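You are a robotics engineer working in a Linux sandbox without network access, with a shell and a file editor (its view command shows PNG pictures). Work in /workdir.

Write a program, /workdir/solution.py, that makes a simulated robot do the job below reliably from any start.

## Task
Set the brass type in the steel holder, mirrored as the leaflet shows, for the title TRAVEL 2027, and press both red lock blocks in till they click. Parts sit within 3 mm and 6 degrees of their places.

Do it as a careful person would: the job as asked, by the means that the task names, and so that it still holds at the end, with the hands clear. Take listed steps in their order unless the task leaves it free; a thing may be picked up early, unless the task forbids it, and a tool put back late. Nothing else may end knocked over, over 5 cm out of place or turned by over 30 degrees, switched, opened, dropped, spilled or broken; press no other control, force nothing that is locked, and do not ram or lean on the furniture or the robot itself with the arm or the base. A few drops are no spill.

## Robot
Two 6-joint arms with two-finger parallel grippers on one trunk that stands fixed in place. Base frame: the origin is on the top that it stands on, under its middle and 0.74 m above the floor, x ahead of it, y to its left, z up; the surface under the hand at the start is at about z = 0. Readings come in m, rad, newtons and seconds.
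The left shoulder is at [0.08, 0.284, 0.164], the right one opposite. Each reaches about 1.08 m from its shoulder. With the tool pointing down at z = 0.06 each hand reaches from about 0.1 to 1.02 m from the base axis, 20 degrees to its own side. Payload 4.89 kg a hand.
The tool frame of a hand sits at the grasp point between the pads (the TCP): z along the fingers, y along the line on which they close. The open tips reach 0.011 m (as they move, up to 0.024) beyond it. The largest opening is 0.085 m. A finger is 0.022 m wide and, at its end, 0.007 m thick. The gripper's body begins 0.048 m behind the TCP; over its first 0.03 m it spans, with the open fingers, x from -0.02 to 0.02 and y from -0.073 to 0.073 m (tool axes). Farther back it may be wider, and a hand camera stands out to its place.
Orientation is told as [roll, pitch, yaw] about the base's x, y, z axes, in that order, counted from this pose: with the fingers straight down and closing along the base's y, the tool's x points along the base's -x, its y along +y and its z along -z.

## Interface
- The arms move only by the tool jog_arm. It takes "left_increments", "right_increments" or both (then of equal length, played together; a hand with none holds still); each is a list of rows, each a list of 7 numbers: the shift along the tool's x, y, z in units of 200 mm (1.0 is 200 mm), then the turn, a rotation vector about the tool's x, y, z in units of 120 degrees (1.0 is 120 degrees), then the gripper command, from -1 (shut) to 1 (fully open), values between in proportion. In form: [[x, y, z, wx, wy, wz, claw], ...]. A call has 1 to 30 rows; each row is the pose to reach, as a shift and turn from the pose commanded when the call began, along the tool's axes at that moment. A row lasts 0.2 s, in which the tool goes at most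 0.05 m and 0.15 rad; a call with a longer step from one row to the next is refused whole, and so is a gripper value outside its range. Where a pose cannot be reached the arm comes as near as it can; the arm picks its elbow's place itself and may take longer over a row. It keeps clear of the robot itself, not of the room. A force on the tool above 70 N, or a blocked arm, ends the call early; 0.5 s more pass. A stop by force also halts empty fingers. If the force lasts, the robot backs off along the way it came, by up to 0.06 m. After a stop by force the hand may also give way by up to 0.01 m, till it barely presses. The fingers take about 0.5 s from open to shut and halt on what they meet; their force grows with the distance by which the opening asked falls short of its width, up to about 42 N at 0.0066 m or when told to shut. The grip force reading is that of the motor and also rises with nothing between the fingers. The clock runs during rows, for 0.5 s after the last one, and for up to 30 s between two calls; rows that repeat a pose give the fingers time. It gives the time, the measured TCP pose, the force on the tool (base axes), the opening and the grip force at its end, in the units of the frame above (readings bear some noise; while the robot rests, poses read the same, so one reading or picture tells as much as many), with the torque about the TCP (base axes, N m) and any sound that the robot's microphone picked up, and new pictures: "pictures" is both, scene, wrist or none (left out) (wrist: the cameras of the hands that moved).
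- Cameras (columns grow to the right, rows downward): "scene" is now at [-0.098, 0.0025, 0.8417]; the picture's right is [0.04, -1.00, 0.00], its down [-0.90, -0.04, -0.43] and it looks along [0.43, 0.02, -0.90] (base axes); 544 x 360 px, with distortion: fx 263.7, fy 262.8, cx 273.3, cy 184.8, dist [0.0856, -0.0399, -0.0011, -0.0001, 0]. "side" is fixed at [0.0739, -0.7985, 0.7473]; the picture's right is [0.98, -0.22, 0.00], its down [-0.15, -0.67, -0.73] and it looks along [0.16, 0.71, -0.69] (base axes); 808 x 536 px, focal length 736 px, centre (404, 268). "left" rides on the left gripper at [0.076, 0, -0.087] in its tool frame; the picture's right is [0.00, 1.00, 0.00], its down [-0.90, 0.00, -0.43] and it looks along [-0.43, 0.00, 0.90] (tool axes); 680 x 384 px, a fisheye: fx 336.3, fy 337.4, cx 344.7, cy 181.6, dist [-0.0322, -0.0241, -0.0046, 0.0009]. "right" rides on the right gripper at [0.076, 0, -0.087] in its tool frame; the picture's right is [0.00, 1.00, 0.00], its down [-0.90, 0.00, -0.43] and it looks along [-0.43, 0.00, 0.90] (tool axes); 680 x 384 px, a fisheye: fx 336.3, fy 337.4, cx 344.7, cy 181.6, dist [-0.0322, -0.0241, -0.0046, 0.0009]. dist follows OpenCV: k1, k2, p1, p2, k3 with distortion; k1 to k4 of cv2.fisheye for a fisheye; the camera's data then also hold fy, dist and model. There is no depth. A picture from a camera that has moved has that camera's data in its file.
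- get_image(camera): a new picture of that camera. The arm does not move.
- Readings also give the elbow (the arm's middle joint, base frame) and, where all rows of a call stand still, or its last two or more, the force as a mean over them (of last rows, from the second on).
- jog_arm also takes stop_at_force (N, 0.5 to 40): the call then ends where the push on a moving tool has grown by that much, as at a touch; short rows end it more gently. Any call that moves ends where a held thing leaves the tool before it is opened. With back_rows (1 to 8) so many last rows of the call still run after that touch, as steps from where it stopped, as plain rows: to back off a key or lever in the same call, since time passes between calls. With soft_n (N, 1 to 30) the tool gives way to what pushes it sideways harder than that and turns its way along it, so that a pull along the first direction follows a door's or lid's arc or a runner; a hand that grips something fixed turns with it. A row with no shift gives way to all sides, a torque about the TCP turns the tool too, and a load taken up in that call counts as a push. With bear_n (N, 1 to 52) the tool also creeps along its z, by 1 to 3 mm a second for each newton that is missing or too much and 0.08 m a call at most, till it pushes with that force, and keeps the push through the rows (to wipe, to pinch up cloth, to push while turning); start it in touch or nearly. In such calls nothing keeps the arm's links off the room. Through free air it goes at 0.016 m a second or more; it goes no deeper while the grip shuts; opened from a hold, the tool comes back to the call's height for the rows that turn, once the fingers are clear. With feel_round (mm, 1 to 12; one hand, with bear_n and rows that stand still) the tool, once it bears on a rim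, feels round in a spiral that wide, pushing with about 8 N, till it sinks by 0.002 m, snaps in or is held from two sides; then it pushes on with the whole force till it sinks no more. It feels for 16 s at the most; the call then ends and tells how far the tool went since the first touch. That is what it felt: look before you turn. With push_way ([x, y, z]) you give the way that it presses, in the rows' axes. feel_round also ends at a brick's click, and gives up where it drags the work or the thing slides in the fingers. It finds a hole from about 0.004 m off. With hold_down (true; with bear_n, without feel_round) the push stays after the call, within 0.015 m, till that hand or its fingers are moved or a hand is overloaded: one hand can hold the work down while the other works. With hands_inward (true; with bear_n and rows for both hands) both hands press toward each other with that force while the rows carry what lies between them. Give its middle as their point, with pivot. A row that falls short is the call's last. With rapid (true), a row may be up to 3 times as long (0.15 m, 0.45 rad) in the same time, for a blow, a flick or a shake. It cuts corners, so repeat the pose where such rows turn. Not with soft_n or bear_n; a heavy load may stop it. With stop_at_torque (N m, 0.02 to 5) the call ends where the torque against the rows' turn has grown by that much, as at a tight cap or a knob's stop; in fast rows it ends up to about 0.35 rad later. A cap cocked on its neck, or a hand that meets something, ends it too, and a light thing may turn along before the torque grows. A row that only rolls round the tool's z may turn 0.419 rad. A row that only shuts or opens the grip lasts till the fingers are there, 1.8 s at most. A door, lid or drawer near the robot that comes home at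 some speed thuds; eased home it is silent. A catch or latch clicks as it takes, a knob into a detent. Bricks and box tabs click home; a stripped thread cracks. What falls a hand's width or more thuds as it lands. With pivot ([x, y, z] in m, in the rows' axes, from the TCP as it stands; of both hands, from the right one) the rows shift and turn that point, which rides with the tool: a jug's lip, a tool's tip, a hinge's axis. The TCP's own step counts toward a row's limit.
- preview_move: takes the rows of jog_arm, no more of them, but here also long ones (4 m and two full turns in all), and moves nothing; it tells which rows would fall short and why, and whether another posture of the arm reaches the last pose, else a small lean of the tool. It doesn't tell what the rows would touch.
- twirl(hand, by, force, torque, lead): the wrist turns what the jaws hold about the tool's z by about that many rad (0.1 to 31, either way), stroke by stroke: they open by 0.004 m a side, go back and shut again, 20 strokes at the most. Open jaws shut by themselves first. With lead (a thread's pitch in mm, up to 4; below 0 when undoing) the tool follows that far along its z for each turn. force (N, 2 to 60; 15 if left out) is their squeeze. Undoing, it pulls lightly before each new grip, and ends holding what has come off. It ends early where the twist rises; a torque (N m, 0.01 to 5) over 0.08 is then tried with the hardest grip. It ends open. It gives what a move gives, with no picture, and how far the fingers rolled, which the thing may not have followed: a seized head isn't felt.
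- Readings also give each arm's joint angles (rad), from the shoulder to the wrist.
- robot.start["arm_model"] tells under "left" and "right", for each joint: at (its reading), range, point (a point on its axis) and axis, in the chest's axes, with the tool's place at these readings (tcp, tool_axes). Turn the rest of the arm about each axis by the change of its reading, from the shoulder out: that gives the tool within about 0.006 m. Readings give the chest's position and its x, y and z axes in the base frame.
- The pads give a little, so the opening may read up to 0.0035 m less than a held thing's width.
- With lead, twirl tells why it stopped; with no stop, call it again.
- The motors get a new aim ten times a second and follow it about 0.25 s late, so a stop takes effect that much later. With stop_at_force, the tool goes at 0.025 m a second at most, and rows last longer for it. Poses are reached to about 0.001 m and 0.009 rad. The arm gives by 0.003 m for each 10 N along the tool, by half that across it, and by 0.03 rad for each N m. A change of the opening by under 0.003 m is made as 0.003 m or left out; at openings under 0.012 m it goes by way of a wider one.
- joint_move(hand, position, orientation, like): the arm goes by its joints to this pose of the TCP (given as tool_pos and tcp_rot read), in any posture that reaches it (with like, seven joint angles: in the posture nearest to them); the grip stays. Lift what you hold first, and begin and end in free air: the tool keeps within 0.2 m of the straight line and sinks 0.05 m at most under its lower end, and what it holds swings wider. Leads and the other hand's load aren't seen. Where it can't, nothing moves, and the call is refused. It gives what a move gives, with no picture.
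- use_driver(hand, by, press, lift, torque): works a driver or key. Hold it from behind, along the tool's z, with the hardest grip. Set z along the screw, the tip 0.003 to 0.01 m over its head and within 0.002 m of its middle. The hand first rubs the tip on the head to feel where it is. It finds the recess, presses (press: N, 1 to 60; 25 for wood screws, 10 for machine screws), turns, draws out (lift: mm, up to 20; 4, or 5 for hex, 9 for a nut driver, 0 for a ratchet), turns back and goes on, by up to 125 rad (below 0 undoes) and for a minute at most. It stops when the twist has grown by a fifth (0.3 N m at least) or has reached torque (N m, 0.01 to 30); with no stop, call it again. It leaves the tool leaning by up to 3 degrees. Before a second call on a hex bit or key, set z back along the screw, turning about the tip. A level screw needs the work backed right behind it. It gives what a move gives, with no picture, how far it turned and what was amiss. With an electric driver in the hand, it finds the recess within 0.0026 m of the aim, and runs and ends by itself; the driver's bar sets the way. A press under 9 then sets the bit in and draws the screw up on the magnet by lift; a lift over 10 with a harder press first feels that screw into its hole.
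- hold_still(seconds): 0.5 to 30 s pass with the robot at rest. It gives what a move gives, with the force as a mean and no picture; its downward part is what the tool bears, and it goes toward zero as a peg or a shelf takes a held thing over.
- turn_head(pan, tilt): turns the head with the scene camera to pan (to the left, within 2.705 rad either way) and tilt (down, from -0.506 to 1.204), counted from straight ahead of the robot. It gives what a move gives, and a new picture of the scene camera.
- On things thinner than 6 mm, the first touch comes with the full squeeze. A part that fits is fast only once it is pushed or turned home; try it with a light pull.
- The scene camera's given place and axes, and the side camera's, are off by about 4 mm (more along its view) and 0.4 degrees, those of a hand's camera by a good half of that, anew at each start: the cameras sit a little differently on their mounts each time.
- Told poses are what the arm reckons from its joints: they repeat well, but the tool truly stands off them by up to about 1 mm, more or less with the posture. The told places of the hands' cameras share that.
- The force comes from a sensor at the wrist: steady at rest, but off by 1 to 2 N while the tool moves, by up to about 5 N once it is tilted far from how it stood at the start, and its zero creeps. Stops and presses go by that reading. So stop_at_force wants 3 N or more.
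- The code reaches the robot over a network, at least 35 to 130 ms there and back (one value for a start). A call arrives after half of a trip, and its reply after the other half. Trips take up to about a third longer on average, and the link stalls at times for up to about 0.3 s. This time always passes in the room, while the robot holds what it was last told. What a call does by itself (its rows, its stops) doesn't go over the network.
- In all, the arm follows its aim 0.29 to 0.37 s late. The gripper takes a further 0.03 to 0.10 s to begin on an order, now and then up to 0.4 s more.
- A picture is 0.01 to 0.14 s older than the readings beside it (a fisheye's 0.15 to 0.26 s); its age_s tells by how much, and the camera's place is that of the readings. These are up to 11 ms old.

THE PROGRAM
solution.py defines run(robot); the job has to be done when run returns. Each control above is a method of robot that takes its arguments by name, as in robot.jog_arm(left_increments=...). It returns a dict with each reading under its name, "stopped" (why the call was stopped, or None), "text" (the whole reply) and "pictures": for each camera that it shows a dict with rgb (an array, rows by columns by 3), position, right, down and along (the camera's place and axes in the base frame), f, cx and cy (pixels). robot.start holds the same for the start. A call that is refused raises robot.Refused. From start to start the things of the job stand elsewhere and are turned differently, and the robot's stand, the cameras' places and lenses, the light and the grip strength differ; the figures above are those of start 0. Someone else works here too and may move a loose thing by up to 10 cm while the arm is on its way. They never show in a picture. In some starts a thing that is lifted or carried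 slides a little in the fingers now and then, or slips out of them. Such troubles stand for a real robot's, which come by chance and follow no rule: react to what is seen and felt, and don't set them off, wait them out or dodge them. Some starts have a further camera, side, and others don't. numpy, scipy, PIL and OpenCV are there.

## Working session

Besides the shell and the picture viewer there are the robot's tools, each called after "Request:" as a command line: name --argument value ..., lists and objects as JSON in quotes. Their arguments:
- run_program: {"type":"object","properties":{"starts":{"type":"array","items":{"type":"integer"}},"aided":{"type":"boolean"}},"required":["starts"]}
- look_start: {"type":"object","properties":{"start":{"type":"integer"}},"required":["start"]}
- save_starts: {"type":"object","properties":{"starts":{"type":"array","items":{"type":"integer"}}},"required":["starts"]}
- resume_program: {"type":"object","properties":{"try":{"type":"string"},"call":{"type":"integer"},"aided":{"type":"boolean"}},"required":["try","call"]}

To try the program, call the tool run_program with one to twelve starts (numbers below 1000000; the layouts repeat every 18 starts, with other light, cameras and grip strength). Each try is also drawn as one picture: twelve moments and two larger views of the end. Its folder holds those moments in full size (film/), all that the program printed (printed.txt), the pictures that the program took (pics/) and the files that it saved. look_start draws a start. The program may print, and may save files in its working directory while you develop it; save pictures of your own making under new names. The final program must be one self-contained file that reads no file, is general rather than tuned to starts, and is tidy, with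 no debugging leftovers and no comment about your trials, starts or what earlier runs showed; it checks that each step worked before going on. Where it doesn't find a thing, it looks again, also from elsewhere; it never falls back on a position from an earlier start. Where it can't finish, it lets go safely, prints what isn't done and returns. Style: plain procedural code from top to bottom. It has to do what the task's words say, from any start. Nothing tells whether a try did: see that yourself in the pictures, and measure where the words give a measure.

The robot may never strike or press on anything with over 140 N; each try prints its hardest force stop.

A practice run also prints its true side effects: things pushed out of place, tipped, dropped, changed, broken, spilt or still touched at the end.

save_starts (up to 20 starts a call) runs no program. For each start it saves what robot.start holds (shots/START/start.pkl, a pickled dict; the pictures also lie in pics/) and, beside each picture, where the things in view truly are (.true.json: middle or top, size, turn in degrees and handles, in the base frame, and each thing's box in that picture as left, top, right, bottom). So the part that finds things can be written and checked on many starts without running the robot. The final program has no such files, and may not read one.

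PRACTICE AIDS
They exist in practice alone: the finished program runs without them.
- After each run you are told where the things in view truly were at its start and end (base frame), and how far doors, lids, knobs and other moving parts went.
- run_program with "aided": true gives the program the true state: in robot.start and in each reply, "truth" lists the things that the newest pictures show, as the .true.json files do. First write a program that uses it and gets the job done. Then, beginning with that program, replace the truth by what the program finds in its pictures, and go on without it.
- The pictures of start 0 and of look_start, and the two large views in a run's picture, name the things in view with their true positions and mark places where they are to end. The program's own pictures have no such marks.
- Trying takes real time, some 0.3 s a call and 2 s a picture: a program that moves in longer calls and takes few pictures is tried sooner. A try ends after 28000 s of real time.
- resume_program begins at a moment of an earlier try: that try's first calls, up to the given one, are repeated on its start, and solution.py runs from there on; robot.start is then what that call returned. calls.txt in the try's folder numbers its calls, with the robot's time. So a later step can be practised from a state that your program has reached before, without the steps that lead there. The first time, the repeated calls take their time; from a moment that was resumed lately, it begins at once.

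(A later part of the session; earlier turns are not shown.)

```bash
cd /workdir && wc -l src/* && cat src/a_head.py && cat dev/build.sh dev/tail.py
```

```text
  122 src/a_head.py
  410 src/b_vision.py
  212 src/c_motion.py
  458 src/d_task.py
 1202 total
"""Set TRAVEL 2027 mirrored in the steel holder and press both red lock blocks home."""
from types import SimpleNamespace

import cv2
import numpy as np
from scipy.optimize import minimize
from scipy.spatial.transform import Rotation

MM = 0.001
DEG = np.pi / 180
UP = np.array([0.0, 0.0, 1.0])
SIDE = {"left": 1, "right": -1}

# The rows as the leaflet sets them, each from the plain end of its channel to the red mark.
# The holder's x runs along the channels away from the red marks, its y toward the handle.
ROWS = [(22 * MM, ["T", "R", "A", "V", "E", "L", "lock"]),
        (-22 * MM, ["diamond", "2", "0", "2", "7", "diamond", "lock"])]
RIM_Z, FLOOR_Z, CHANNEL_END = 28 * MM, 18 * MM, 66 * MM
RESTING_HEIGHTS = (0.0, 8 * MM, FLOOR_Z, RIM_Z)

# A part's x runs along the row, its y toward the head of the glyph, its z out of the face.
TYPE_SIZE = np.array([18, 25, 23]) * MM
LOCK_SIZE = np.array([22, 25, 26]) * MM
KNOB_WIDTH = 16 * MM

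# Outlines of the mirrored glyphs as x, y pairs in tenths of a millimetre; a second list is a hole.
GLYPHS = {
    "T": [[-75, 105, 75, 105, 75, 69, 19, 69, 19, -105, -19, -105, -19, 69, -75, 69]],
    "R": [[72, 105, -20, 105, -40, 98, -57, 84, -68, 57, -67, 22, -55, -3, -35, -20, -75, -105,
           -36, -105, -1, -26, 37, -26, 37, -105, 72, -105],
          [37, 70, -10, 70, -30, 60, -35, 35, -30, 18, -17, 9, 37, 9]],
    "A": [[-19, 105, 19, 105, 75, -105, 42, -105, 28, -52, -28, -52, -42, -105, -75, -105],
          [0, 64, 22, -18, -22, -18]],
    "V": [[-74, 105, -40, 105, 0, -60, 40, 105, 74, 105, 18, -105, -18, -105]],
    "E": [[-59, 105, 65, 105, 65, -105, -65, -105, -65, -70, 30, -70, 30, -16, -53, -16, -53, 19,
           30, 19, 30, 70, -59, 70]],
    "L": [[28, 105, 65, 105, 65, -105, -65, -105, -65, -68, 28, -68]],
    "2": [[-23, 104, -46, 95, -64, 78, -71, 62, -71, 28, -50, -2, 2, -46, 22, -69, -75, -69,
           -75, -105, 75, -105, 75, -74, 62, -54, 36, -26, -12, 14, -28, 36, -25, 59, -15, 69,
           13, 68, 30, 44, 70, 46, 62, 74, 44, 93, 16, 105]],
    "0": [[0, 105, -38, 96, -59, 75, -71, 43, -75, 0, -71, -43, -59, -75, -38, -96, 0, -105,
           38, -96, 59, -75, 71, -43, 75, 0, 71, 43, 59, 75, 38, 96],
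          [0, 72, 20, 63, 29, 38, 29, -38, 20, -63, 0, -72, -20, -63, -29, -38, -29, 38, -20, 63]],
    "7": [[-75, 105, 75, 105, 75, 68, -30, 68, 2, 20, 30, -36, 40, -74, 41, -105, -2, -105,
           -6, -64, -16, -30, -32, 4, -75, 70]],
    "diamond": [[0, 76, 75, 0, 0, -76, -75, 0]],
}
SAME_BOTH_WAYS = ("0", "diamond", "lock")

# The robot, its last readings and what the program has learnt so far; filled in by begin().
state = SimpleNamespace()


class Hitch(Exception):
    """A step did not go as planned."""


# ---------------------------------------------------------------- geometry

def wrap(angle):
    return (angle + np.pi) % (2 * np.pi) - np.pi


def about_z(angle):
    c, s = np.cos(angle), np.sin(angle)
    return np.array([[c, -s, 0], [s, c, 0], [0, 0, 1.0]])


def about(vector):
    return Rotation.from_rotvec(vector).as_matrix()


def heading(vector):
    return np.arctan2(vector[1], vector[0])


def apart(a, b):
    """Distance of two points seen from above."""
    return np.hypot(a[0] - b[0], a[1] - b[1])


def grid(width, height, step):
    """Points of a level rectangle around the origin, laid out like a picture."""
    x, y = (np.arange(round(s / step)) - (round(s / step) - 1) / 2 for s in (width, height))
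    x, y = np.meshgrid(x * step, -y * step)
    return np.stack([x, y, 0 * x], -1)


def settle(residuals, start, steps, rounds=8):
    """Least squares by Gauss-Newton, with difference steps large enough for sampled pictures."""
    x, steps = np.array(start, float), np.array(steps)
    for _ in range(rounds):
        slopes = np.array([residuals(x + d) - residuals(x - d) for d in np.diag(steps)]).T / 2
        move = np.linalg.lstsq(slopes, -residuals(x), rcond=None)[0]
        x += steps * move / max(1, abs(move).max() / 8)
        if abs(move).max() < 0.05:
            break
    return x


def new_part(kind, centre, axes, score=0.0):
    """A type, a lock block, or (kind "brass") a type whose glyph has not been read."""
    return SimpleNamespace(kind=kind, centre=np.array(centre, float), axes=axes, score=score)


def size_of(part):
    return LOCK_SIZE if part.kind == "lock" else TYPE_SIZE


def half_height(part):
    return abs(part.axes[2]) @ size_of(part) / 2


def is_upright(part):
    return part.axes[2, 2] > 0.9


def nudged(part, change):
    """The part shifted by change[:3] and turned about the vertical by change[3]."""
    return new_part(part.kind, part.centre + change[:3], about_z(change[3]) @ part.axes, part.score)


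#!/bin/bash
cd /workdir; cat src/[a-z]_*.py > solution.py
[ "$1" = dev ] && cat dev/tail.py >> solution.py
python3 -c "import solution"; rm -rf __pycache__; wc -l solution.py


# ================= development only =================
import pickle as _pk, time as _tm
_log=[]
def _f(x):
    if isinstance(x,SimpleNamespace):
        if hasattr(x,'axes'): return '%s%s y%.1f up%s s%.2f'%(x.kind,(x.centre*1000).round(1),np.degrees(heading(x.axes[:,0] if abs(x.axes[2,2])>.5 else x.axes[:,2])),x.axes[2].round(1),x.score)
        if hasattr(x,'share'): return 'H%s %.2f n%d sh%.2f'%((x.holder[:2]*1000).round(1),np.degrees(x.holder[2]),x.count,x.share)
        if hasattr(x,'first'): return 'slot:'+x.kind
        return 'view'
    if isinstance(x,np.ndarray): return str((x*1000).round(1))
    if isinstance(x,(list,tuple)): return '['+', '.join(_f(i) for i in x)+']' if x and not hasattr(x[0],'picture') else '%d views'%len(x)
    if isinstance(x,float): return '%.4f'%x
    return str(x)[:80]
def _wrap(name,before=True,after=False):
    fn=globals()[name]
    def w(*a,**k):
        if before: print('%6.1f %s %s(%s)'%(state.readings['clock'],state.hand[0],name,', '.join(_f(x) for x in a)),flush=True)
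        r=fn(*a,**k)
        if after: print('%6.1f %s   %s(%s) -> %s'%(state.readings['clock'],state.hand[0],name,'' if before else ', '.join(_f(x) for x in a),_f(r)),flush=True)
        return r
    globals()[name]=w
for n in ['survey','locate_holder','pick','set_down','move_aside','turn_up','insert','change_hands','press_lock']: _wrap(n)
for n in ['refit','touch','examine','take_note']: _wrap(n,False,True)
_fh=fit_holder
def fit_holder(v,h,r,*a,**k):
    o=_fh(v,h,r,*a,**k)
    if r[0]!=4: print('         fit_holder',len(v),_f(o),'d',((o.holder-h)*1000).round(1),(state.mount[state.hand]*1000).round(1) if len(v)>1 else '')
    return o
_mv=make_view
def make_view(p,h,o):
    _log.append(dict(pic={**p,'rgb':cv2.imencode('.png',p['rgb'])[1]},hand=h,opening=o,clock=state.readings['clock'],mount=state.mount[h],truth=state.readings.get('truth'),pose=measured_pose(),held=state.held))
    return _mv(p,h,o)
_jog=jog
def jog(path,**o):
    try: r=_jog(path,**o)
    finally:
        R=state.readings
        if 'bear_n' in o or 'heard' in R['text'] or (R['stopped'] and 'changed by as much' not in R['stopped']):
            print('%6.1f     jog'%R['clock'],o,(reading('tool_pos')*1000).round(1),'w',reading('width'),str(R['stopped'])[:150],[l for l in R['text'].splitlines() if l.startswith('heard')])
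    return r
_run=run
def run(robot):
    t0=_tm.time()
    try: _run(robot)
    finally:
        print('real',_tm.time()-t0); _pk.dump(_log,open('views.pkl','wb'))
```

```bash
cd /workdir && cat src/b_vision.py
```

```text
# ---------------------------------------------------------------- hand cameras

def make_view(picture, hand, opening):
    """A hand camera's picture, with the colour channels that the fits work on."""
    rgb = picture["rgb"].astype(np.float32)
    r, g, b = cv2.split(cv2.GaussianBlur(rgb, (0, 0), 0.6) + 6)
    light, brass = np.log(r + g + b), np.log(g / b)
    channels = {"light": light, "dark": -light, "glyph": np.sqrt(r + g),
                "red": np.clip((r - g) / (r + g), 0.2, 0.6) * 3, "paint": (r - g) / 100,
                "brass": np.clip(brass - np.percentile(brass[20:220, 120:560], 30), 0.1, 0.8)}
    return SimpleNamespace(picture=picture, hand=hand, opening=opening, channels=channels, eye=None)


def camera(view, mount=None):
    """Place and axes of the camera, corrected for how it really sits on its mount."""
    mount = state.mount[view.hand] if mount is None else mount
    if view.eye is None or view.eye[0] is not mount:
        axes = np.array([view.picture[name] for name in ("right", "down", "along")]).T
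        view.eye = (mount, view.picture["position"] + axes @ mount[:3], axes @ about(mount[3:]))
    return view.eye[1:]


def fisheye_stretch(angle, k):
    t = angle * angle
    return 1 + t * (k[0] + t * (k[1] + t * (k[2] + t * k[3])))


def project(view, points):
    eye, axes = camera(view)
    lens = view.picture
    seen = (points - eye) @ axes
    radius = np.hypot(seen[..., 0], seen[..., 1]) + 1e-12
    angle = np.minimum(np.arctan2(radius, seen[..., 2]), 1.3)
    scale = angle * fisheye_stretch(angle, lens["dist"]) / radius
    return seen[..., :2] * scale[..., None] * [lens["f"], lens["fy"]] + [lens["cx"], lens["cy"]]


def on_plane(view, pixels, z, mount=None):
    """Where the rays through these pixels meet the level plane at height z."""
    eye, axes = camera(view, mount)
    lens = view.picture
    bent = (pixels - np.array([lens["cx"], lens["cy"]])) / [lens["f"], lens["fy"]]
    angle = radius = np.linalg.norm(bent, axis=-1, keepdims=True) + 1e-12
    for _ in range(6):
        angle = radius / fisheye_stretch(angle, lens["dist"])
    rays = np.concatenate([bent / radius * np.sin(angle), np.cos(angle)], -1) @ axes.T
    return eye + rays * ((z - eye[2]) / rays[..., 2])[..., None]


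def along_ray(view, point, z):
    """The point at height z that the camera sees in the same direction as this one."""
    eye = camera(view)[0]
    return eye + (point - eye) * (z - eye[2]) / (point[2] - eye[2])


def sample(view, channel, pixels):
    rows = np.float32(pixels).reshape(-1, pixels.shape[-2], 2)
    values = cv2.remap(view.channels[channel], rows, None, cv2.INTER_LINEAR,
                       borderMode=cv2.BORDER_REPLICATE)
    return values.reshape(pixels.shape[:-1])


def in_sight(view, pixels):
    """Whether pixels lie in the lens's circle and are not hidden by the fingers."""
    across, down = pixels[..., 0] - view.picture["cx"], pixels[..., 1]
    between_fingers = (abs(across) < view.opening * 1150) & (down < 330)
    return (np.hypot(across, down - 182) < 320) & (down > 2) & ((down < 222) | between_fingers)


def blobs(view, channel, level, least):
    """Pixel lists of the patches in which a channel exceeds the level."""
    mask = np.uint8(view.channels[channel] > level)
    count, labels, stats, middles = cv2.connectedComponentsWithStats(
        cv2.morphologyEx(mask, cv2.MORPH_OPEN, np.ones((3, 3))))
    return [np.argwhere(labels == i)[:, ::-1].astype(float) for i in range(1, count)
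            if stats[i, cv2.CC_STAT_AREA] >= least and in_sight(view, middles[i])]


def extents(points):
    """Width and length of the rectangle that has the same spread as these level points."""
    return np.sqrt(abs(np.linalg.eigvalsh(np.cov(points[:, :2].T))) * 12)


def views_of(views, point, slant=50 * DEG):
    """The views that show a point from fairly above, the nearest first."""
    def shows(view):
        eye = camera(view)[0]
        around = point + grid(24 * MM, 24 * MM, 12 * MM)
        return (apart(eye, point) < np.tan(slant) * (eye[2] - point[2])
                and in_sight(view, project(view, around)).all())
    return sorted(filter(shows, views), key=lambda v: np.linalg.norm(camera(v)[0] - point))


# ---------------------------------------------------------------- the holder

OUTER_EDGE, CHANNEL_EDGE, MARK_EDGE = range(3)


def holder_edges():
    """Points on the edges of the holder's top, their outward normals and the sort of edge."""
    boxes = [(0, 0, 78, 47, 14, 8, OUTER_EDGE)]
    for y in (-22, 22):
        boxes += [(0, y, 66, 13, 12, 4, CHANNEL_EDGE), (-72.5, y, 3.5, 9, 4, 6, MARK_EDGE)]
    edges = []
    for x, y, half_x, half_y, along, across, sort in boxes:
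        for sign in (-1, 1):
            edges += [(x + t, y + sign * half_y, 0, sign, sort)
                      for t in np.linspace(-1, 1, along) * max(half_x - 8, 1.4)]
            edges += [(x + sign * half_x, y + t, sign, 0, sort)
                      for t in np.linspace(-0.6, 0.6, across) * half_y]
    edges = np.array(edges, float)
    sorts = edges[:, 4]
    heights = RIM_Z + (sorts == MARK_EDGE) * 0.3 * MM
    return np.c_[edges[:, :2] * MM, heights], np.c_[edges[:, 2:4], 0 * sorts], sorts


EDGE_POINTS, EDGE_NORMALS, EDGE_SORTS = holder_edges()


def on_holder(holder, points):
    """Base coordinates of points given in the frame of a holder at (x, y, yaw)."""
    return np.array(points) @ about_z(holder[2]).T + [holder[0], holder[1], 0]


def in_holder(holder, point):
    return (point - np.array([holder[0], holder[1], 0])) @ about_z(holder[2])


def hidden_by(view, pixels, parts):
    """Which of the pixels the given parts cover."""
    mask = np.zeros(view.picture["rgb"].shape[:2], np.uint8)
    for part in parts:
        corners = (np.indices((2, 2, 2)).reshape(3, -1).T - 0.5) * (size_of(part) + 3 * MM)
        outline = cv2.convexHull(np.int32(project(view, part.centre + corners @ part.axes.T)))
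        cv2.fillConvexPoly(mask, outline, 1)
    column, row = np.int32(np.clip(pixels, 0, np.array(mask.shape[::-1]) - 1)).T
    return mask[row, column] > 0


def edge_matches(view, holder, reach, covers):
    """Search across each model edge: which should show, which were found, and at what pixel."""
    points, normals = on_holder(holder, EDGE_POINTS), EDGE_NORMALS @ about_z(holder[2]).T
    offsets = np.arange(-reach, reach, 0.1 * MM)
    pixels = project(view, points[:, None] + normals[:, None] * offsets[:, None])
    sorts = EDGE_SORTS[:, None]
    profile = np.where(sorts == MARK_EDGE, -sample(view, "paint", pixels), sample(view, "light", pixels))
    slope = np.gradient(cv2.GaussianBlur(profile, (13, 1), 2), 0.1, axis=1)
    slope = np.where(sorts == OUTER_EDGE, abs(slope), slope)
    best = slope.argmax(1)
    wall_shows = ((camera(view)[0] - points) * normals).sum(1) < -12 * MM
    expected = (in_sight(view, pixels).all(1) & ((EDGE_SORTS != CHANNEL_EDGE) | wall_shows)
                & ~hidden_by(view, pixels[:, len(offsets) // 2], covers))
    found = expected & (slope.max(1) > 0.06) & (best > 1) & (best < len(offsets) - 2)
    return expected, found, pixels[np.arange(len(points)), best]


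def fit_holder(views, holder, reaches, covers=(), calibrate=False):
    """Refine the holder's (x, y, yaw), and the camera's mount if asked; also give the count and
    the share of its edge points that fit."""
    hand, start = views[0].hand, np.array(holder)
    mount_play = np.array([3, 3, 4, 4, 4, 0.5]) * MM
    for reach in np.array(reaches) * MM:
        matches = [edge_matches(view, holder, reach, covers) for view in views]

        def misses(x):
            points, normals = on_holder(x, EDGE_POINTS), EDGE_NORMALS @ about_z(x[2]).T
            mount = x[3:] if calibrate else None
            return np.concatenate([
                ((on_plane(view, pixels[found], points[found, 2], mount) - points[found])
                 * normals[found]).sum(1) for view, (_, found, pixels) in zip(views, matches)]) / MM

        x = np.r_[holder, state.mount[hand]] if calibrate else np.array(holder)
        for _ in range(4):
            weights = 1 / np.hypot(1, misses(x) / max(0.3, reach / MM / 4))
            x = settle(lambda y: np.r_[misses(y) * weights, (y[:3] - start) * [500, 500, 30],
                                       y[3:] / mount_play[:len(y) - 3]], x, [MM] * len(x), 1)
        holder = x[:3]
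        if calibrate:
            state.mount[hand] = x[3:]
    count = (abs(misses(x)) < 0.5).sum()
    return SimpleNamespace(holder=holder, count=count,
                           share=count / max(sum(match[0].sum() for match in matches), 40))


def find_holder(views, covers=()):
    """The holder's (x, y, yaw) from its pair of red marks and its edges, or None."""
    guesses = []
    for view in views:
        marks = []
        for pixels in blobs(view, "red", 1.05, 25):
            points = on_plane(view, pixels, RIM_Z)
            short, long = extents(points)
            if 4 * MM < short < 10.5 * MM and 14 * MM < long < 22 * MM:
                marks.append(points.mean(0))
        for a, b in [(a, b) for a in marks for b in marks if abs(apart(a, b) - 44 * MM) < 4 * MM]:
            yaw = heading(a - b) - 90 * DEG
            middle = (a + b) / 2 + 72.5 * MM * about_z(yaw)[:, 0]
            guesses.append(fit_holder([view], [middle[0], middle[1], yaw], [4, 2, 1.2], covers))
    guesses = [guess for guess in guesses if guess.share > 0.45]
    return max(guesses, key=lambda guess: guess.count).holder if guesses else None


# ---------------------------------------------------------------- reading glyphs

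def glyph_picture(kind, width, height, step):
    """The glyph, bright on dark, in a picture of that size and pixel pitch."""
    fine = np.zeros((round(height / MM * 10), round(width / MM * 10)), np.float32)
    middle = np.array(fine.shape[::-1]) // 2
    cv2.fillPoly(fine, [np.int32(np.reshape(line, (-1, 2)) * [1, -1] + middle) for line in GLYPHS[kind]], 1)
    return cv2.resize(cv2.GaussianBlur(fine, (0, 0), 4), grid(width, height, step).shape[1::-1],
                      interpolation=cv2.INTER_AREA)


def standardised(values):
    values = values - values.mean()
    return values / (np.linalg.norm(values) + 1e-6)


FACE_POINTS = grid(16.2 * MM, 22.8 * MM, 0.6 * MM).reshape(-1, 3) + UP * TYPE_SIZE[2] / 2
FINE_GLYPHS = {kind: glyph_picture(kind, 16.2 * MM, 22.8 * MM, 0.6 * MM).ravel() for kind in GLYPHS}
COARSE_GLYPHS = {kind: glyph_picture(kind, 16 * MM, 23 * MM, MM) for kind in GLYPHS}


def glyph_comparison(view, part):
    """A function that gives how a type placed near this one differs from what the view shows.

    The glyph stands proud of the black face, so points that see past the face are left out."""
    sight = (part.centre + part.axes[:, 2] * TYPE_SIZE[2] / 2 - camera(view)[0]) @ part.axes
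    on_face = FACE_POINTS[:, :2] + sight[:2] / max(-sight[2], 0.04) * 1.6 * MM
    keep = (abs(on_face) < TYPE_SIZE[:2] / 2 - 0.9 * MM).all(1)
    points, wanted = FACE_POINTS[keep], standardised(FINE_GLYPHS[part.kind][keep])
    return lambda placed: wanted - standardised(
        sample(view, "glyph", project(view, placed.centre + points @ placed.axes.T)))


def fit_glyph(views, part, stiffness=5):
    """Refine an upright type's place; its score is the correlation in the two best views."""
    comparisons = [glyph_comparison(view, part) for view in views]

    def residuals(change):
        moved = nudged(part, change)
        return np.concatenate([differs(moved) for differs in comparisons] + [change[2:3] * stiffness])
    part = nudged(part, settle(residuals, np.zeros(4), [0.25 * MM, 0.25 * MM, 0.5 * MM, DEG]))
    part.score = np.mean(sorted(1 - np.sum(differs(part) ** 2) / 2 for differs in comparisons)[-2:])
    return part


def glyph_guesses(view, middle, width):
    """Rough matches of all glyphs in a square around the middle, the best first."""
    guesses = []
    square = grid(width, width, MM)
    for yaw in np.arange(0, 180, 10) * DEG:
        points = middle + square @ about_z(yaw).T
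        flat = sample(view, "glyph", project(view, points))
        lively = cv2.blur(flat * flat, (16, 23)) > 1.015 * cv2.blur(flat, (16, 23)) ** 2
        for kind, template in COARSE_GLYPHS.items():
            for turn in (0,) if kind in SAME_BOTH_WAYS else (0, 2):
                match = cv2.matchTemplate(flat, np.rot90(template, turn).copy(), cv2.TM_CCOEFF_NORMED)
                peaks = (match > 0.62) & (match == cv2.dilate(match, np.ones((9, 9)))) & lively[11:-11, 8:-7]
                for row, column in np.argwhere(peaks):
                    face = points[row + 11, column + 7:column + 9].mean(0)
                    guesses.append(new_part(kind, face - UP * TYPE_SIZE[2] / 2,
                                            about_z(yaw + turn * 90 * DEG), match[row, column]))
    return sorted(guesses, key=lambda guess: -guess.score)


def read_types(views, middle=None, width=0.3):
    """All upright types that the views show, or those around a given point."""
    found = []
    lift = UP * TYPE_SIZE[2] / 2
    for view in views:
        eye = camera(view)[0]
        around = [eye[0], eye[1], 27 * MM] if middle is None else middle
        tried = []
        for guess in glyph_guesses(view, around, width):
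            face = guess.centre + lift
            known = [along_ray(view, part.centre + lift, face[2]) for part in found if part.score > 0.9]
            if (not views_of([view], face, 43 * DEG) or any(apart(face, point) < 9 * MM for point in known)
                    or sum(apart(face, point) < 9 * MM for point in tried) >= 4):
                continue
            tried.append(face)
            guess = fit_glyph([view], guess)
            if guess.score < 0.78:
                continue
            others = [other for other in views_of(views, face) if other is not view][:2]
            starts = [along_ray(view, guess.centre + lift, z + TYPE_SIZE[2]) - lift for z in RESTING_HEIGHTS]
            fits = [fit_glyph([view] + others, new_part(guess.kind, start, guess.axes)) for start in starts]
            found += [fit for fit in fits if -5 * MM < fit.centre[2] - lift[2] < 35 * MM and (
                fit.score > 0.92 or fit.score > 0.8 and outline_score([view] + others, fit, 3) > 0.2)]
    return best_of(found)


def best_of(parts):
    """Of parts that claim the same place, keep the one with the best score."""
    kept = []
    for part in sorted(parts, key=lambda p: -p.score):
        if all(apart(part.centre, other.centre) > 14 * MM for other in kept):
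            kept.append(part)
    return kept


# ---------------------------------------------------------------- outlines of blocks

def prism(corners, bottom, top, channel, top_coloured=True):
    """Points on a prism's edges, with the two faces that meet there, for outline_score."""
    corners = np.array(corners, float)
    ahead = np.roll(corners, -1, 0) - corners
    walls = np.c_[ahead[:, 1], -ahead[:, 0], 0 * ahead[:, 0]]
    cap = UP if top_coloured else 0 * UP
    samples = []
    for i, corner in enumerate(corners):
        low, high, run = np.r_[corner, bottom], np.r_[corner, top], np.r_[ahead[i], 0]
        for start, edge, left, right in [(low, run, walls[i], -UP), (high, run, cap, walls[i]),
                                         (low, high - low, walls[i - 1], walls[i])]:
            count = max(1, round(np.linalg.norm(edge) / 3))
            samples += [((start + edge * (k + 0.5) / count) * MM, edge / count * MM, left, right)
                        for k in range(count)]
    return channel, np.array(samples)


def rectangle(half_x, half_y):
    return [(half_x, -half_y), (half_x, half_y), (-half_x, half_y), (-half_x, -half_y)]


KNOB_CIRCLE = [8 * about_z(angle)[:2, 0] for angle in np.arange(0, 360, 22.5) * DEG]
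SHAPES = {"brass": [prism(rectangle(9, 12.5), -11.5, 10, "brass", top_coloured=False)],
          "lock": [prism(KNOB_CIRCLE, -1, 13, "red"), prism(rectangle(11, 12.5), -13, -1, "dark")]}
RESTING_WAYS = [np.eye(3), about([0, 90 * DEG, 0]), about([90 * DEG, 0, 0]), about([180 * DEG, 0, 0])]


def outline_score(views, part, blur):
    """How well the part's coloured outlines show in the views: 1 if all of them do."""
    offsets = np.array([0.4, 1.0])[:, None, None] * blur
    scores = []
    for channel, samples in SHAPES["lock" if part.kind == "lock" else "brass"]:
        offset, edge, left, right = (samples @ part.axes.T).transpose(1, 0, 2)
        points = part.centre + offset
        support, length = 0.0, 1e-9
        for view in views:
            sight = camera(view)[0] - points
            side = 1.0 * ((sight * left).sum(1) > 0) - ((sight * right).sum(1) > 0)
            rim = side != 0
            pixels, ahead = project(view, np.array([points[rim], points[rim] + edge[rim]]))
            step = np.linalg.norm(ahead - pixels, axis=1) + 1e-9
            inward = (ahead - pixels)[:, ::-1] * [1, -1] * (side[rim] / step)[:, None]
            inner, outer = pixels + offsets * inward, pixels - offsets * inward
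            contrast = (sample(view, channel, inner) - sample(view, channel, outer)).mean(0)
            weight = step * in_sight(view, pixels)
            if channel == "dark":
                weight *= sample(view, "red", pixels) < 1.2
            support += weight @ np.tanh(contrast / 0.4)
            length += weight.sum()
        scores.append(support / max(length, 40))
    return np.mean(scores)


def fit_outline(views, part, blurs=(4, 1.5), stiffness=20):
    """Refine a part's place and turn about the vertical by its outlines."""
    for blur in blurs:
        simplex = np.vstack([np.zeros(4), np.diag([0.4 * MM, 0.4 * MM, 0.6 * MM, 2 * DEG]) * blur])
        best = minimize(lambda x: (x[2] * stiffness) ** 2 - outline_score(views, nudged(part, x), blur),
                        simplex[0], method="Nelder-Mead", options={"initial_simplex": simplex, "xatol": 1e-3,
                                                       "fatol": 2e-3, "maxfev": 150})
        part = nudged(part, best.x)
    part.score = outline_score(views, part, blurs[-1])
    return part


def fit_resting(views, kind, centre):
    """Fits of a part near this centre for each way it can rest, the best first."""
    fits = []
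    for way in RESTING_WAYS:
        turns = np.arange(0, 180 if abs(way[2, 2]) > 0.5 else 360, 15) * DEG
        guesses = [new_part(kind, centre, about_z(turn) @ way) for turn in turns]
        best = fit_outline(views, max(guesses, key=lambda g: outline_score(views, g, 6)), (6, 3))
        quarters = [0, 1] if abs(way[2, 2]) > 0.5 else [0, 1, 2, 3]
        fits += [fit_outline(views, nudged(best, [0, 0, 0, k * 90 * DEG]), (3, 1.5)) for k in quarters]
    return sorted(fits, key=lambda fit: -fit.score)


def find_blocks(views, known, middle=None, reach=0.05):
    """Lock blocks and unread types in the views, besides the known parts."""
    found = []
    for kind, channel, level in (("lock", "red", 1.3), ("brass", "brass", 0.5)):
        patches = [(view, pixels[~hidden_by(view, pixels, known)])
                   for view in views for pixels in blobs(view, channel, level, 100)]
        tried = []
        for view, pixels in sorted(patches, key=lambda patch: -len(patch[1])):
            if len(pixels) < 100 or hidden_by(view, pixels, found).mean() > 0.5:
                continue
            points = on_plane(view, pixels, 18 * MM)
            point, (short, long) = points.mean(0), extents(points)
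            if (not views_of([view], point) or short < 10 * MM or long > 55 * MM
                    or any(apart(point, other) < 10 * MM for other in tried)
                    or middle is not None and apart(point, middle) > reach):
                continue
            tried.append(point)
            near = [view] + [other for other in views_of(views, point) if other is not view][:2]
            drop = UP * 6 * MM * (kind == "lock")
            guesses = [new_part(kind, along_ray(view, point, z + 11 * MM + drop[2]) - drop,
                                about_z(turn) @ RESTING_WAYS[kind == "brass"])
                       for z in RESTING_HEIGHTS for turn in np.arange(0, 180, 22.5) * DEG]
            rough = fit_outline(near, max(guesses, key=lambda g: outline_score(near, g, 7)), (7, 4))
            if rough.score > 0.3:
                fit = fit_resting(near, kind, rough.centre)[0]
                if fit.score > 0.45 and -6 * MM < fit.centre[2] - half_height(fit) < 35 * MM:
                    found.append(fit)
    return best_of(found)
```

```bash
cd /workdir && cat src/c_motion.py
```

```text
# ---------------------------------------------------------------- moving the working arm
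# Only one arm works at a time; the other waits behind the robot. A pose is the TCP's x, y, z,
# the tool's yaw (counted on past a full turn, as the wrist must turn) and its lean as a level
# rotation vector. At yaw 0 the camera is on the side toward -x.

FINGERS_DOWN = np.diag([-1.0, 1.0, -1.0])
FINGER_TIP = 24 * MM
FULLY_OPEN = 85 * MM
LANE_X, CARRY_Z = 0.22, 0.097


def begin(robot):
    vars(state).update(robot=robot, readings=dict(robot.start), hand="left", held=None, sounds=[],
                       aim={}, opening={}, mount={}, holder={}, loose=[], placed=[], surveys=0)
    for hand in SIDE:
        state.hand = hand
        joints = reading("joint angles")
        state.aim[hand] = measured_pose(SIDE[hand] * (joints[6] - joints[0]))
        state.opening[hand] = FULLY_OPEN
        state.mount[hand] = np.zeros(6)


def reading(name):
    return np.array(state.readings[f"{state.hand}_{name}"])


def aim():
    return state.aim[state.hand].copy()


def other_hand():
    return "left" if state.hand == "right" else "right"


def arm_base(hand):
    return np.array([0.06, 0.42 * SIDE[hand], 0])


def tool_pose(position, yaw, lean=0.0):
    """A pose that leans about the fingers' closing line; above 0 the camera comes on top."""
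    return np.r_[position, yaw, lean * about_z(yaw)[:2, 1]]


def shifted(pose, shift):
    return pose + np.r_[shift, 0, 0, 0]


def attitude(pose):
    return about([pose[4], pose[5], 0]) @ about_z(pose[3]) @ FINGERS_DOWN


def measured_pose(near_yaw=None):
    near_yaw = aim()[3] if near_yaw is None else near_yaw
    turn = Rotation.from_euler("xyz", reading("tcp_rot")).as_matrix()
    lean = np.cross(UP, turn[:, 2])
    lean /= np.sinc(np.arccos(min(turn[2, 2], 1)) / np.pi)
    yaw = near_yaw + wrap(heading((about(-lean) @ turn)[:, 0]) - near_yaw)
    return np.r_[reading("tool_pos"), yaw, lean[:2]]


def middle_yaw(pose):
    """The yaw at which the wrist stands in the middle of its range near this pose."""
    reach = pose[:3] - 0.242 * attitude(pose)[:, 2] - arm_base(state.hand)
    return heading(reach) + SIDE[state.hand] * np.arcsin(min(1, 0.134 / np.hypot(*reach[:2])))


def route(goal, start=None):
    """Stops on the way to a goal. Long moves and turns are made in the free lane over the trays."""
    start = aim() if start is None else start
    goal = goal.copy()
    goal[3] = middle_yaw(goal) + wrap(goal[3] - middle_yaw(goal))
    if np.linalg.norm(goal[3:] - start[3:]) < 0.3 and apart(start, goal) < 0.1:
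        return [goal]
    side, stops = SIDE[state.hand], []
    for end in (start, goal):
        above = np.r_[end[:2], max(end[2], CARRY_Z), end[3:]]
        lane = tool_pose([LANE_X, side * np.clip(side * end[1], -0.27, 0.16), above[2]], 0)
        lane[3] = np.clip(end[3], middle_yaw(lane) - 2.9, middle_yaw(lane) + 2.9)
        stops += [lane, above, goal] if stops else [above, lane]
    return stops


def path_through(stops, step, turn=0.14):
    path = [aim()]
    for stop in stops:
        change = stop - path[-1]
        count = max(np.linalg.norm(change[:3]) / step, np.linalg.norm(change[3:]) / turn)
        path += list(np.linspace(path[-1], stop, int(np.ceil(count - 1e-6)) + 1)[1:])
    return path[1:] or [aim()]


def increments(path):
    """The path as rows for jog_arm, with turns counted on past half a turn."""
    start, axes = aim(), attitude(aim())
    rows, last = [], np.array([0, 0, 0, 1.0])
    for pose in path:
        quaternion = Rotation.from_matrix(axes.T @ attitude(pose)).as_quat()
        last = quaternion if quaternion @ last >= 0 else -quaternion
        sine = np.linalg.norm(last[:3]) + 1e-12
        turn = last[:3] / sine * 2 * np.arctan2(sine, last[3])
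        rows.append(np.r_[(pose - start)[:3] @ axes / 0.2, turn / (120 * DEG),
                          2 * state.opening[state.hand] / FULLY_OPEN - 1].tolist())
    return {state.hand + "_increments": rows}


def can_reach(goal, *further):
    """Whether the arm can take the route to the goal and go on straight through further shifts."""
    stops = route(goal)
    stops += [shifted(stops[-1], shift) for shift in further]
    path = path_through(stops, 0.15, 0.45)[-30:]
    try:
        return "every row is in reach" in state.robot.preview_move(**increments(path))["text"]
    except state.robot.Refused:
        return False


def jog(path, **options):
    """Play up to 20 poses, keep the readings and notice a part that has left the fingers."""
    start = aim()
    reply = state.robot.jog_arm(**increments(path), **options)
    state.readings.update(reply)
    state.sounds += [line for line in reply["text"].splitlines() if line.startswith("heard:")]
    state.aim[state.hand] = path[-1]
    now = measured_pose()
    astray = np.linalg.norm((now - path[-1])[:3]) > 3 * MM
    if "feel_round" in options:
        state.aim[state.hand] = now
    elif reply["stopped"] or astray:
        way = np.concatenate([np.linspace(a, b, 100) for a, b in zip([start] + path, path)])
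        joints = reading("joint angles")
        now = measured_pose(SIDE[state.hand] * (joints[6] - joints[0]))
        misses = np.linalg.norm((way - now) * [1, 1, 1, 0.05, 0.05, 0.05], axis=1)
        state.aim[state.hand] = way[misses.argmin()] if misses.min() < 1.5 * MM else now
    if state.held and reading("width") < state.held.width - 4 * MM:
        state.held = None
        raise Hitch("a part slipped out of the fingers")
    if (reply["stopped"] or astray) and not {"stop_at_force", "bear_n"} & set(options):
        raise Hitch(f"the arm did not get to its aim ({reply['stopped'] or 'out of reach'})")
    return reply


def move(stops, picture=False):
    """Go through free air; if asked, come to rest and give the hand camera's view."""
    path = path_through(stops, 0.04)
    path += [path[-1]] * 2 * picture
    while len(path) > 20:
        jog(path[:18])
        path = path[18:]
    if not picture:
        return jog(path)
    reply = jog(path, pictures="wrist")
    return make_view(reply["pictures"][state.hand], state.hand, reading("width"))


def look_from(pose):
    return move(route(pose), picture=True)


def touch(shift, force=4, step=4 * MM):
    """Go by a shift until something is met; give the way that was left."""
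    goal = shifted(aim(), shift)
    jog(path_through([goal], max(step, np.linalg.norm(shift) / 20)), stop_at_force=force)
    return (goal - aim())[:3] @ shift / np.linalg.norm(shift)


def rise_to(z):
    move([shifted(aim(), UP * max(0, z - aim()[2]))])


def set_fingers(opening):
    state.opening[state.hand] = opening
    jog([aim()])


def on_arc(pan):
    """The pose high above the table that the arm has when its first joint points this way."""
    return tool_pose(arm_base(state.hand) + about_z(pan) @ [0.35, -SIDE[state.hand] * 0.134, 0.5], pan)


def arc(start, end):
    return [on_arc(pan) for pan in np.linspace(start, end, int(abs(end - start) / 0.105) + 2)]


def park():
    """Raise the working arm and swing it round behind the robot."""
    side, pose = SIDE[state.hand], aim()
    stops = [shifted(pose, UP * max(0, 0.4 - pose[2]))]
    if pose[2] < 0.2:
        stops = route(tool_pose([LANE_X, side * 0.08, 0.15], -side * 0.7))
    move(stops + arc(middle_yaw(stops[-1]), side * 2.88))


def unpark():
    side = SIDE[state.hand]
    move(arc(side * 2.88, -side * 0.7) + [tool_pose([LANE_X, side * 0.08, 0.16], -side * 0.7)])


def change_hands():
    park()
    state.hand = other_hand()
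    unpark()


def within_reach(hand, point):
    return 0.25 < apart(point, arm_base(hand)) < 0.91


def use_hand_for(point):
    if not within_reach(state.hand, point) and within_reach(other_hand(), point):
        change_hands()
```

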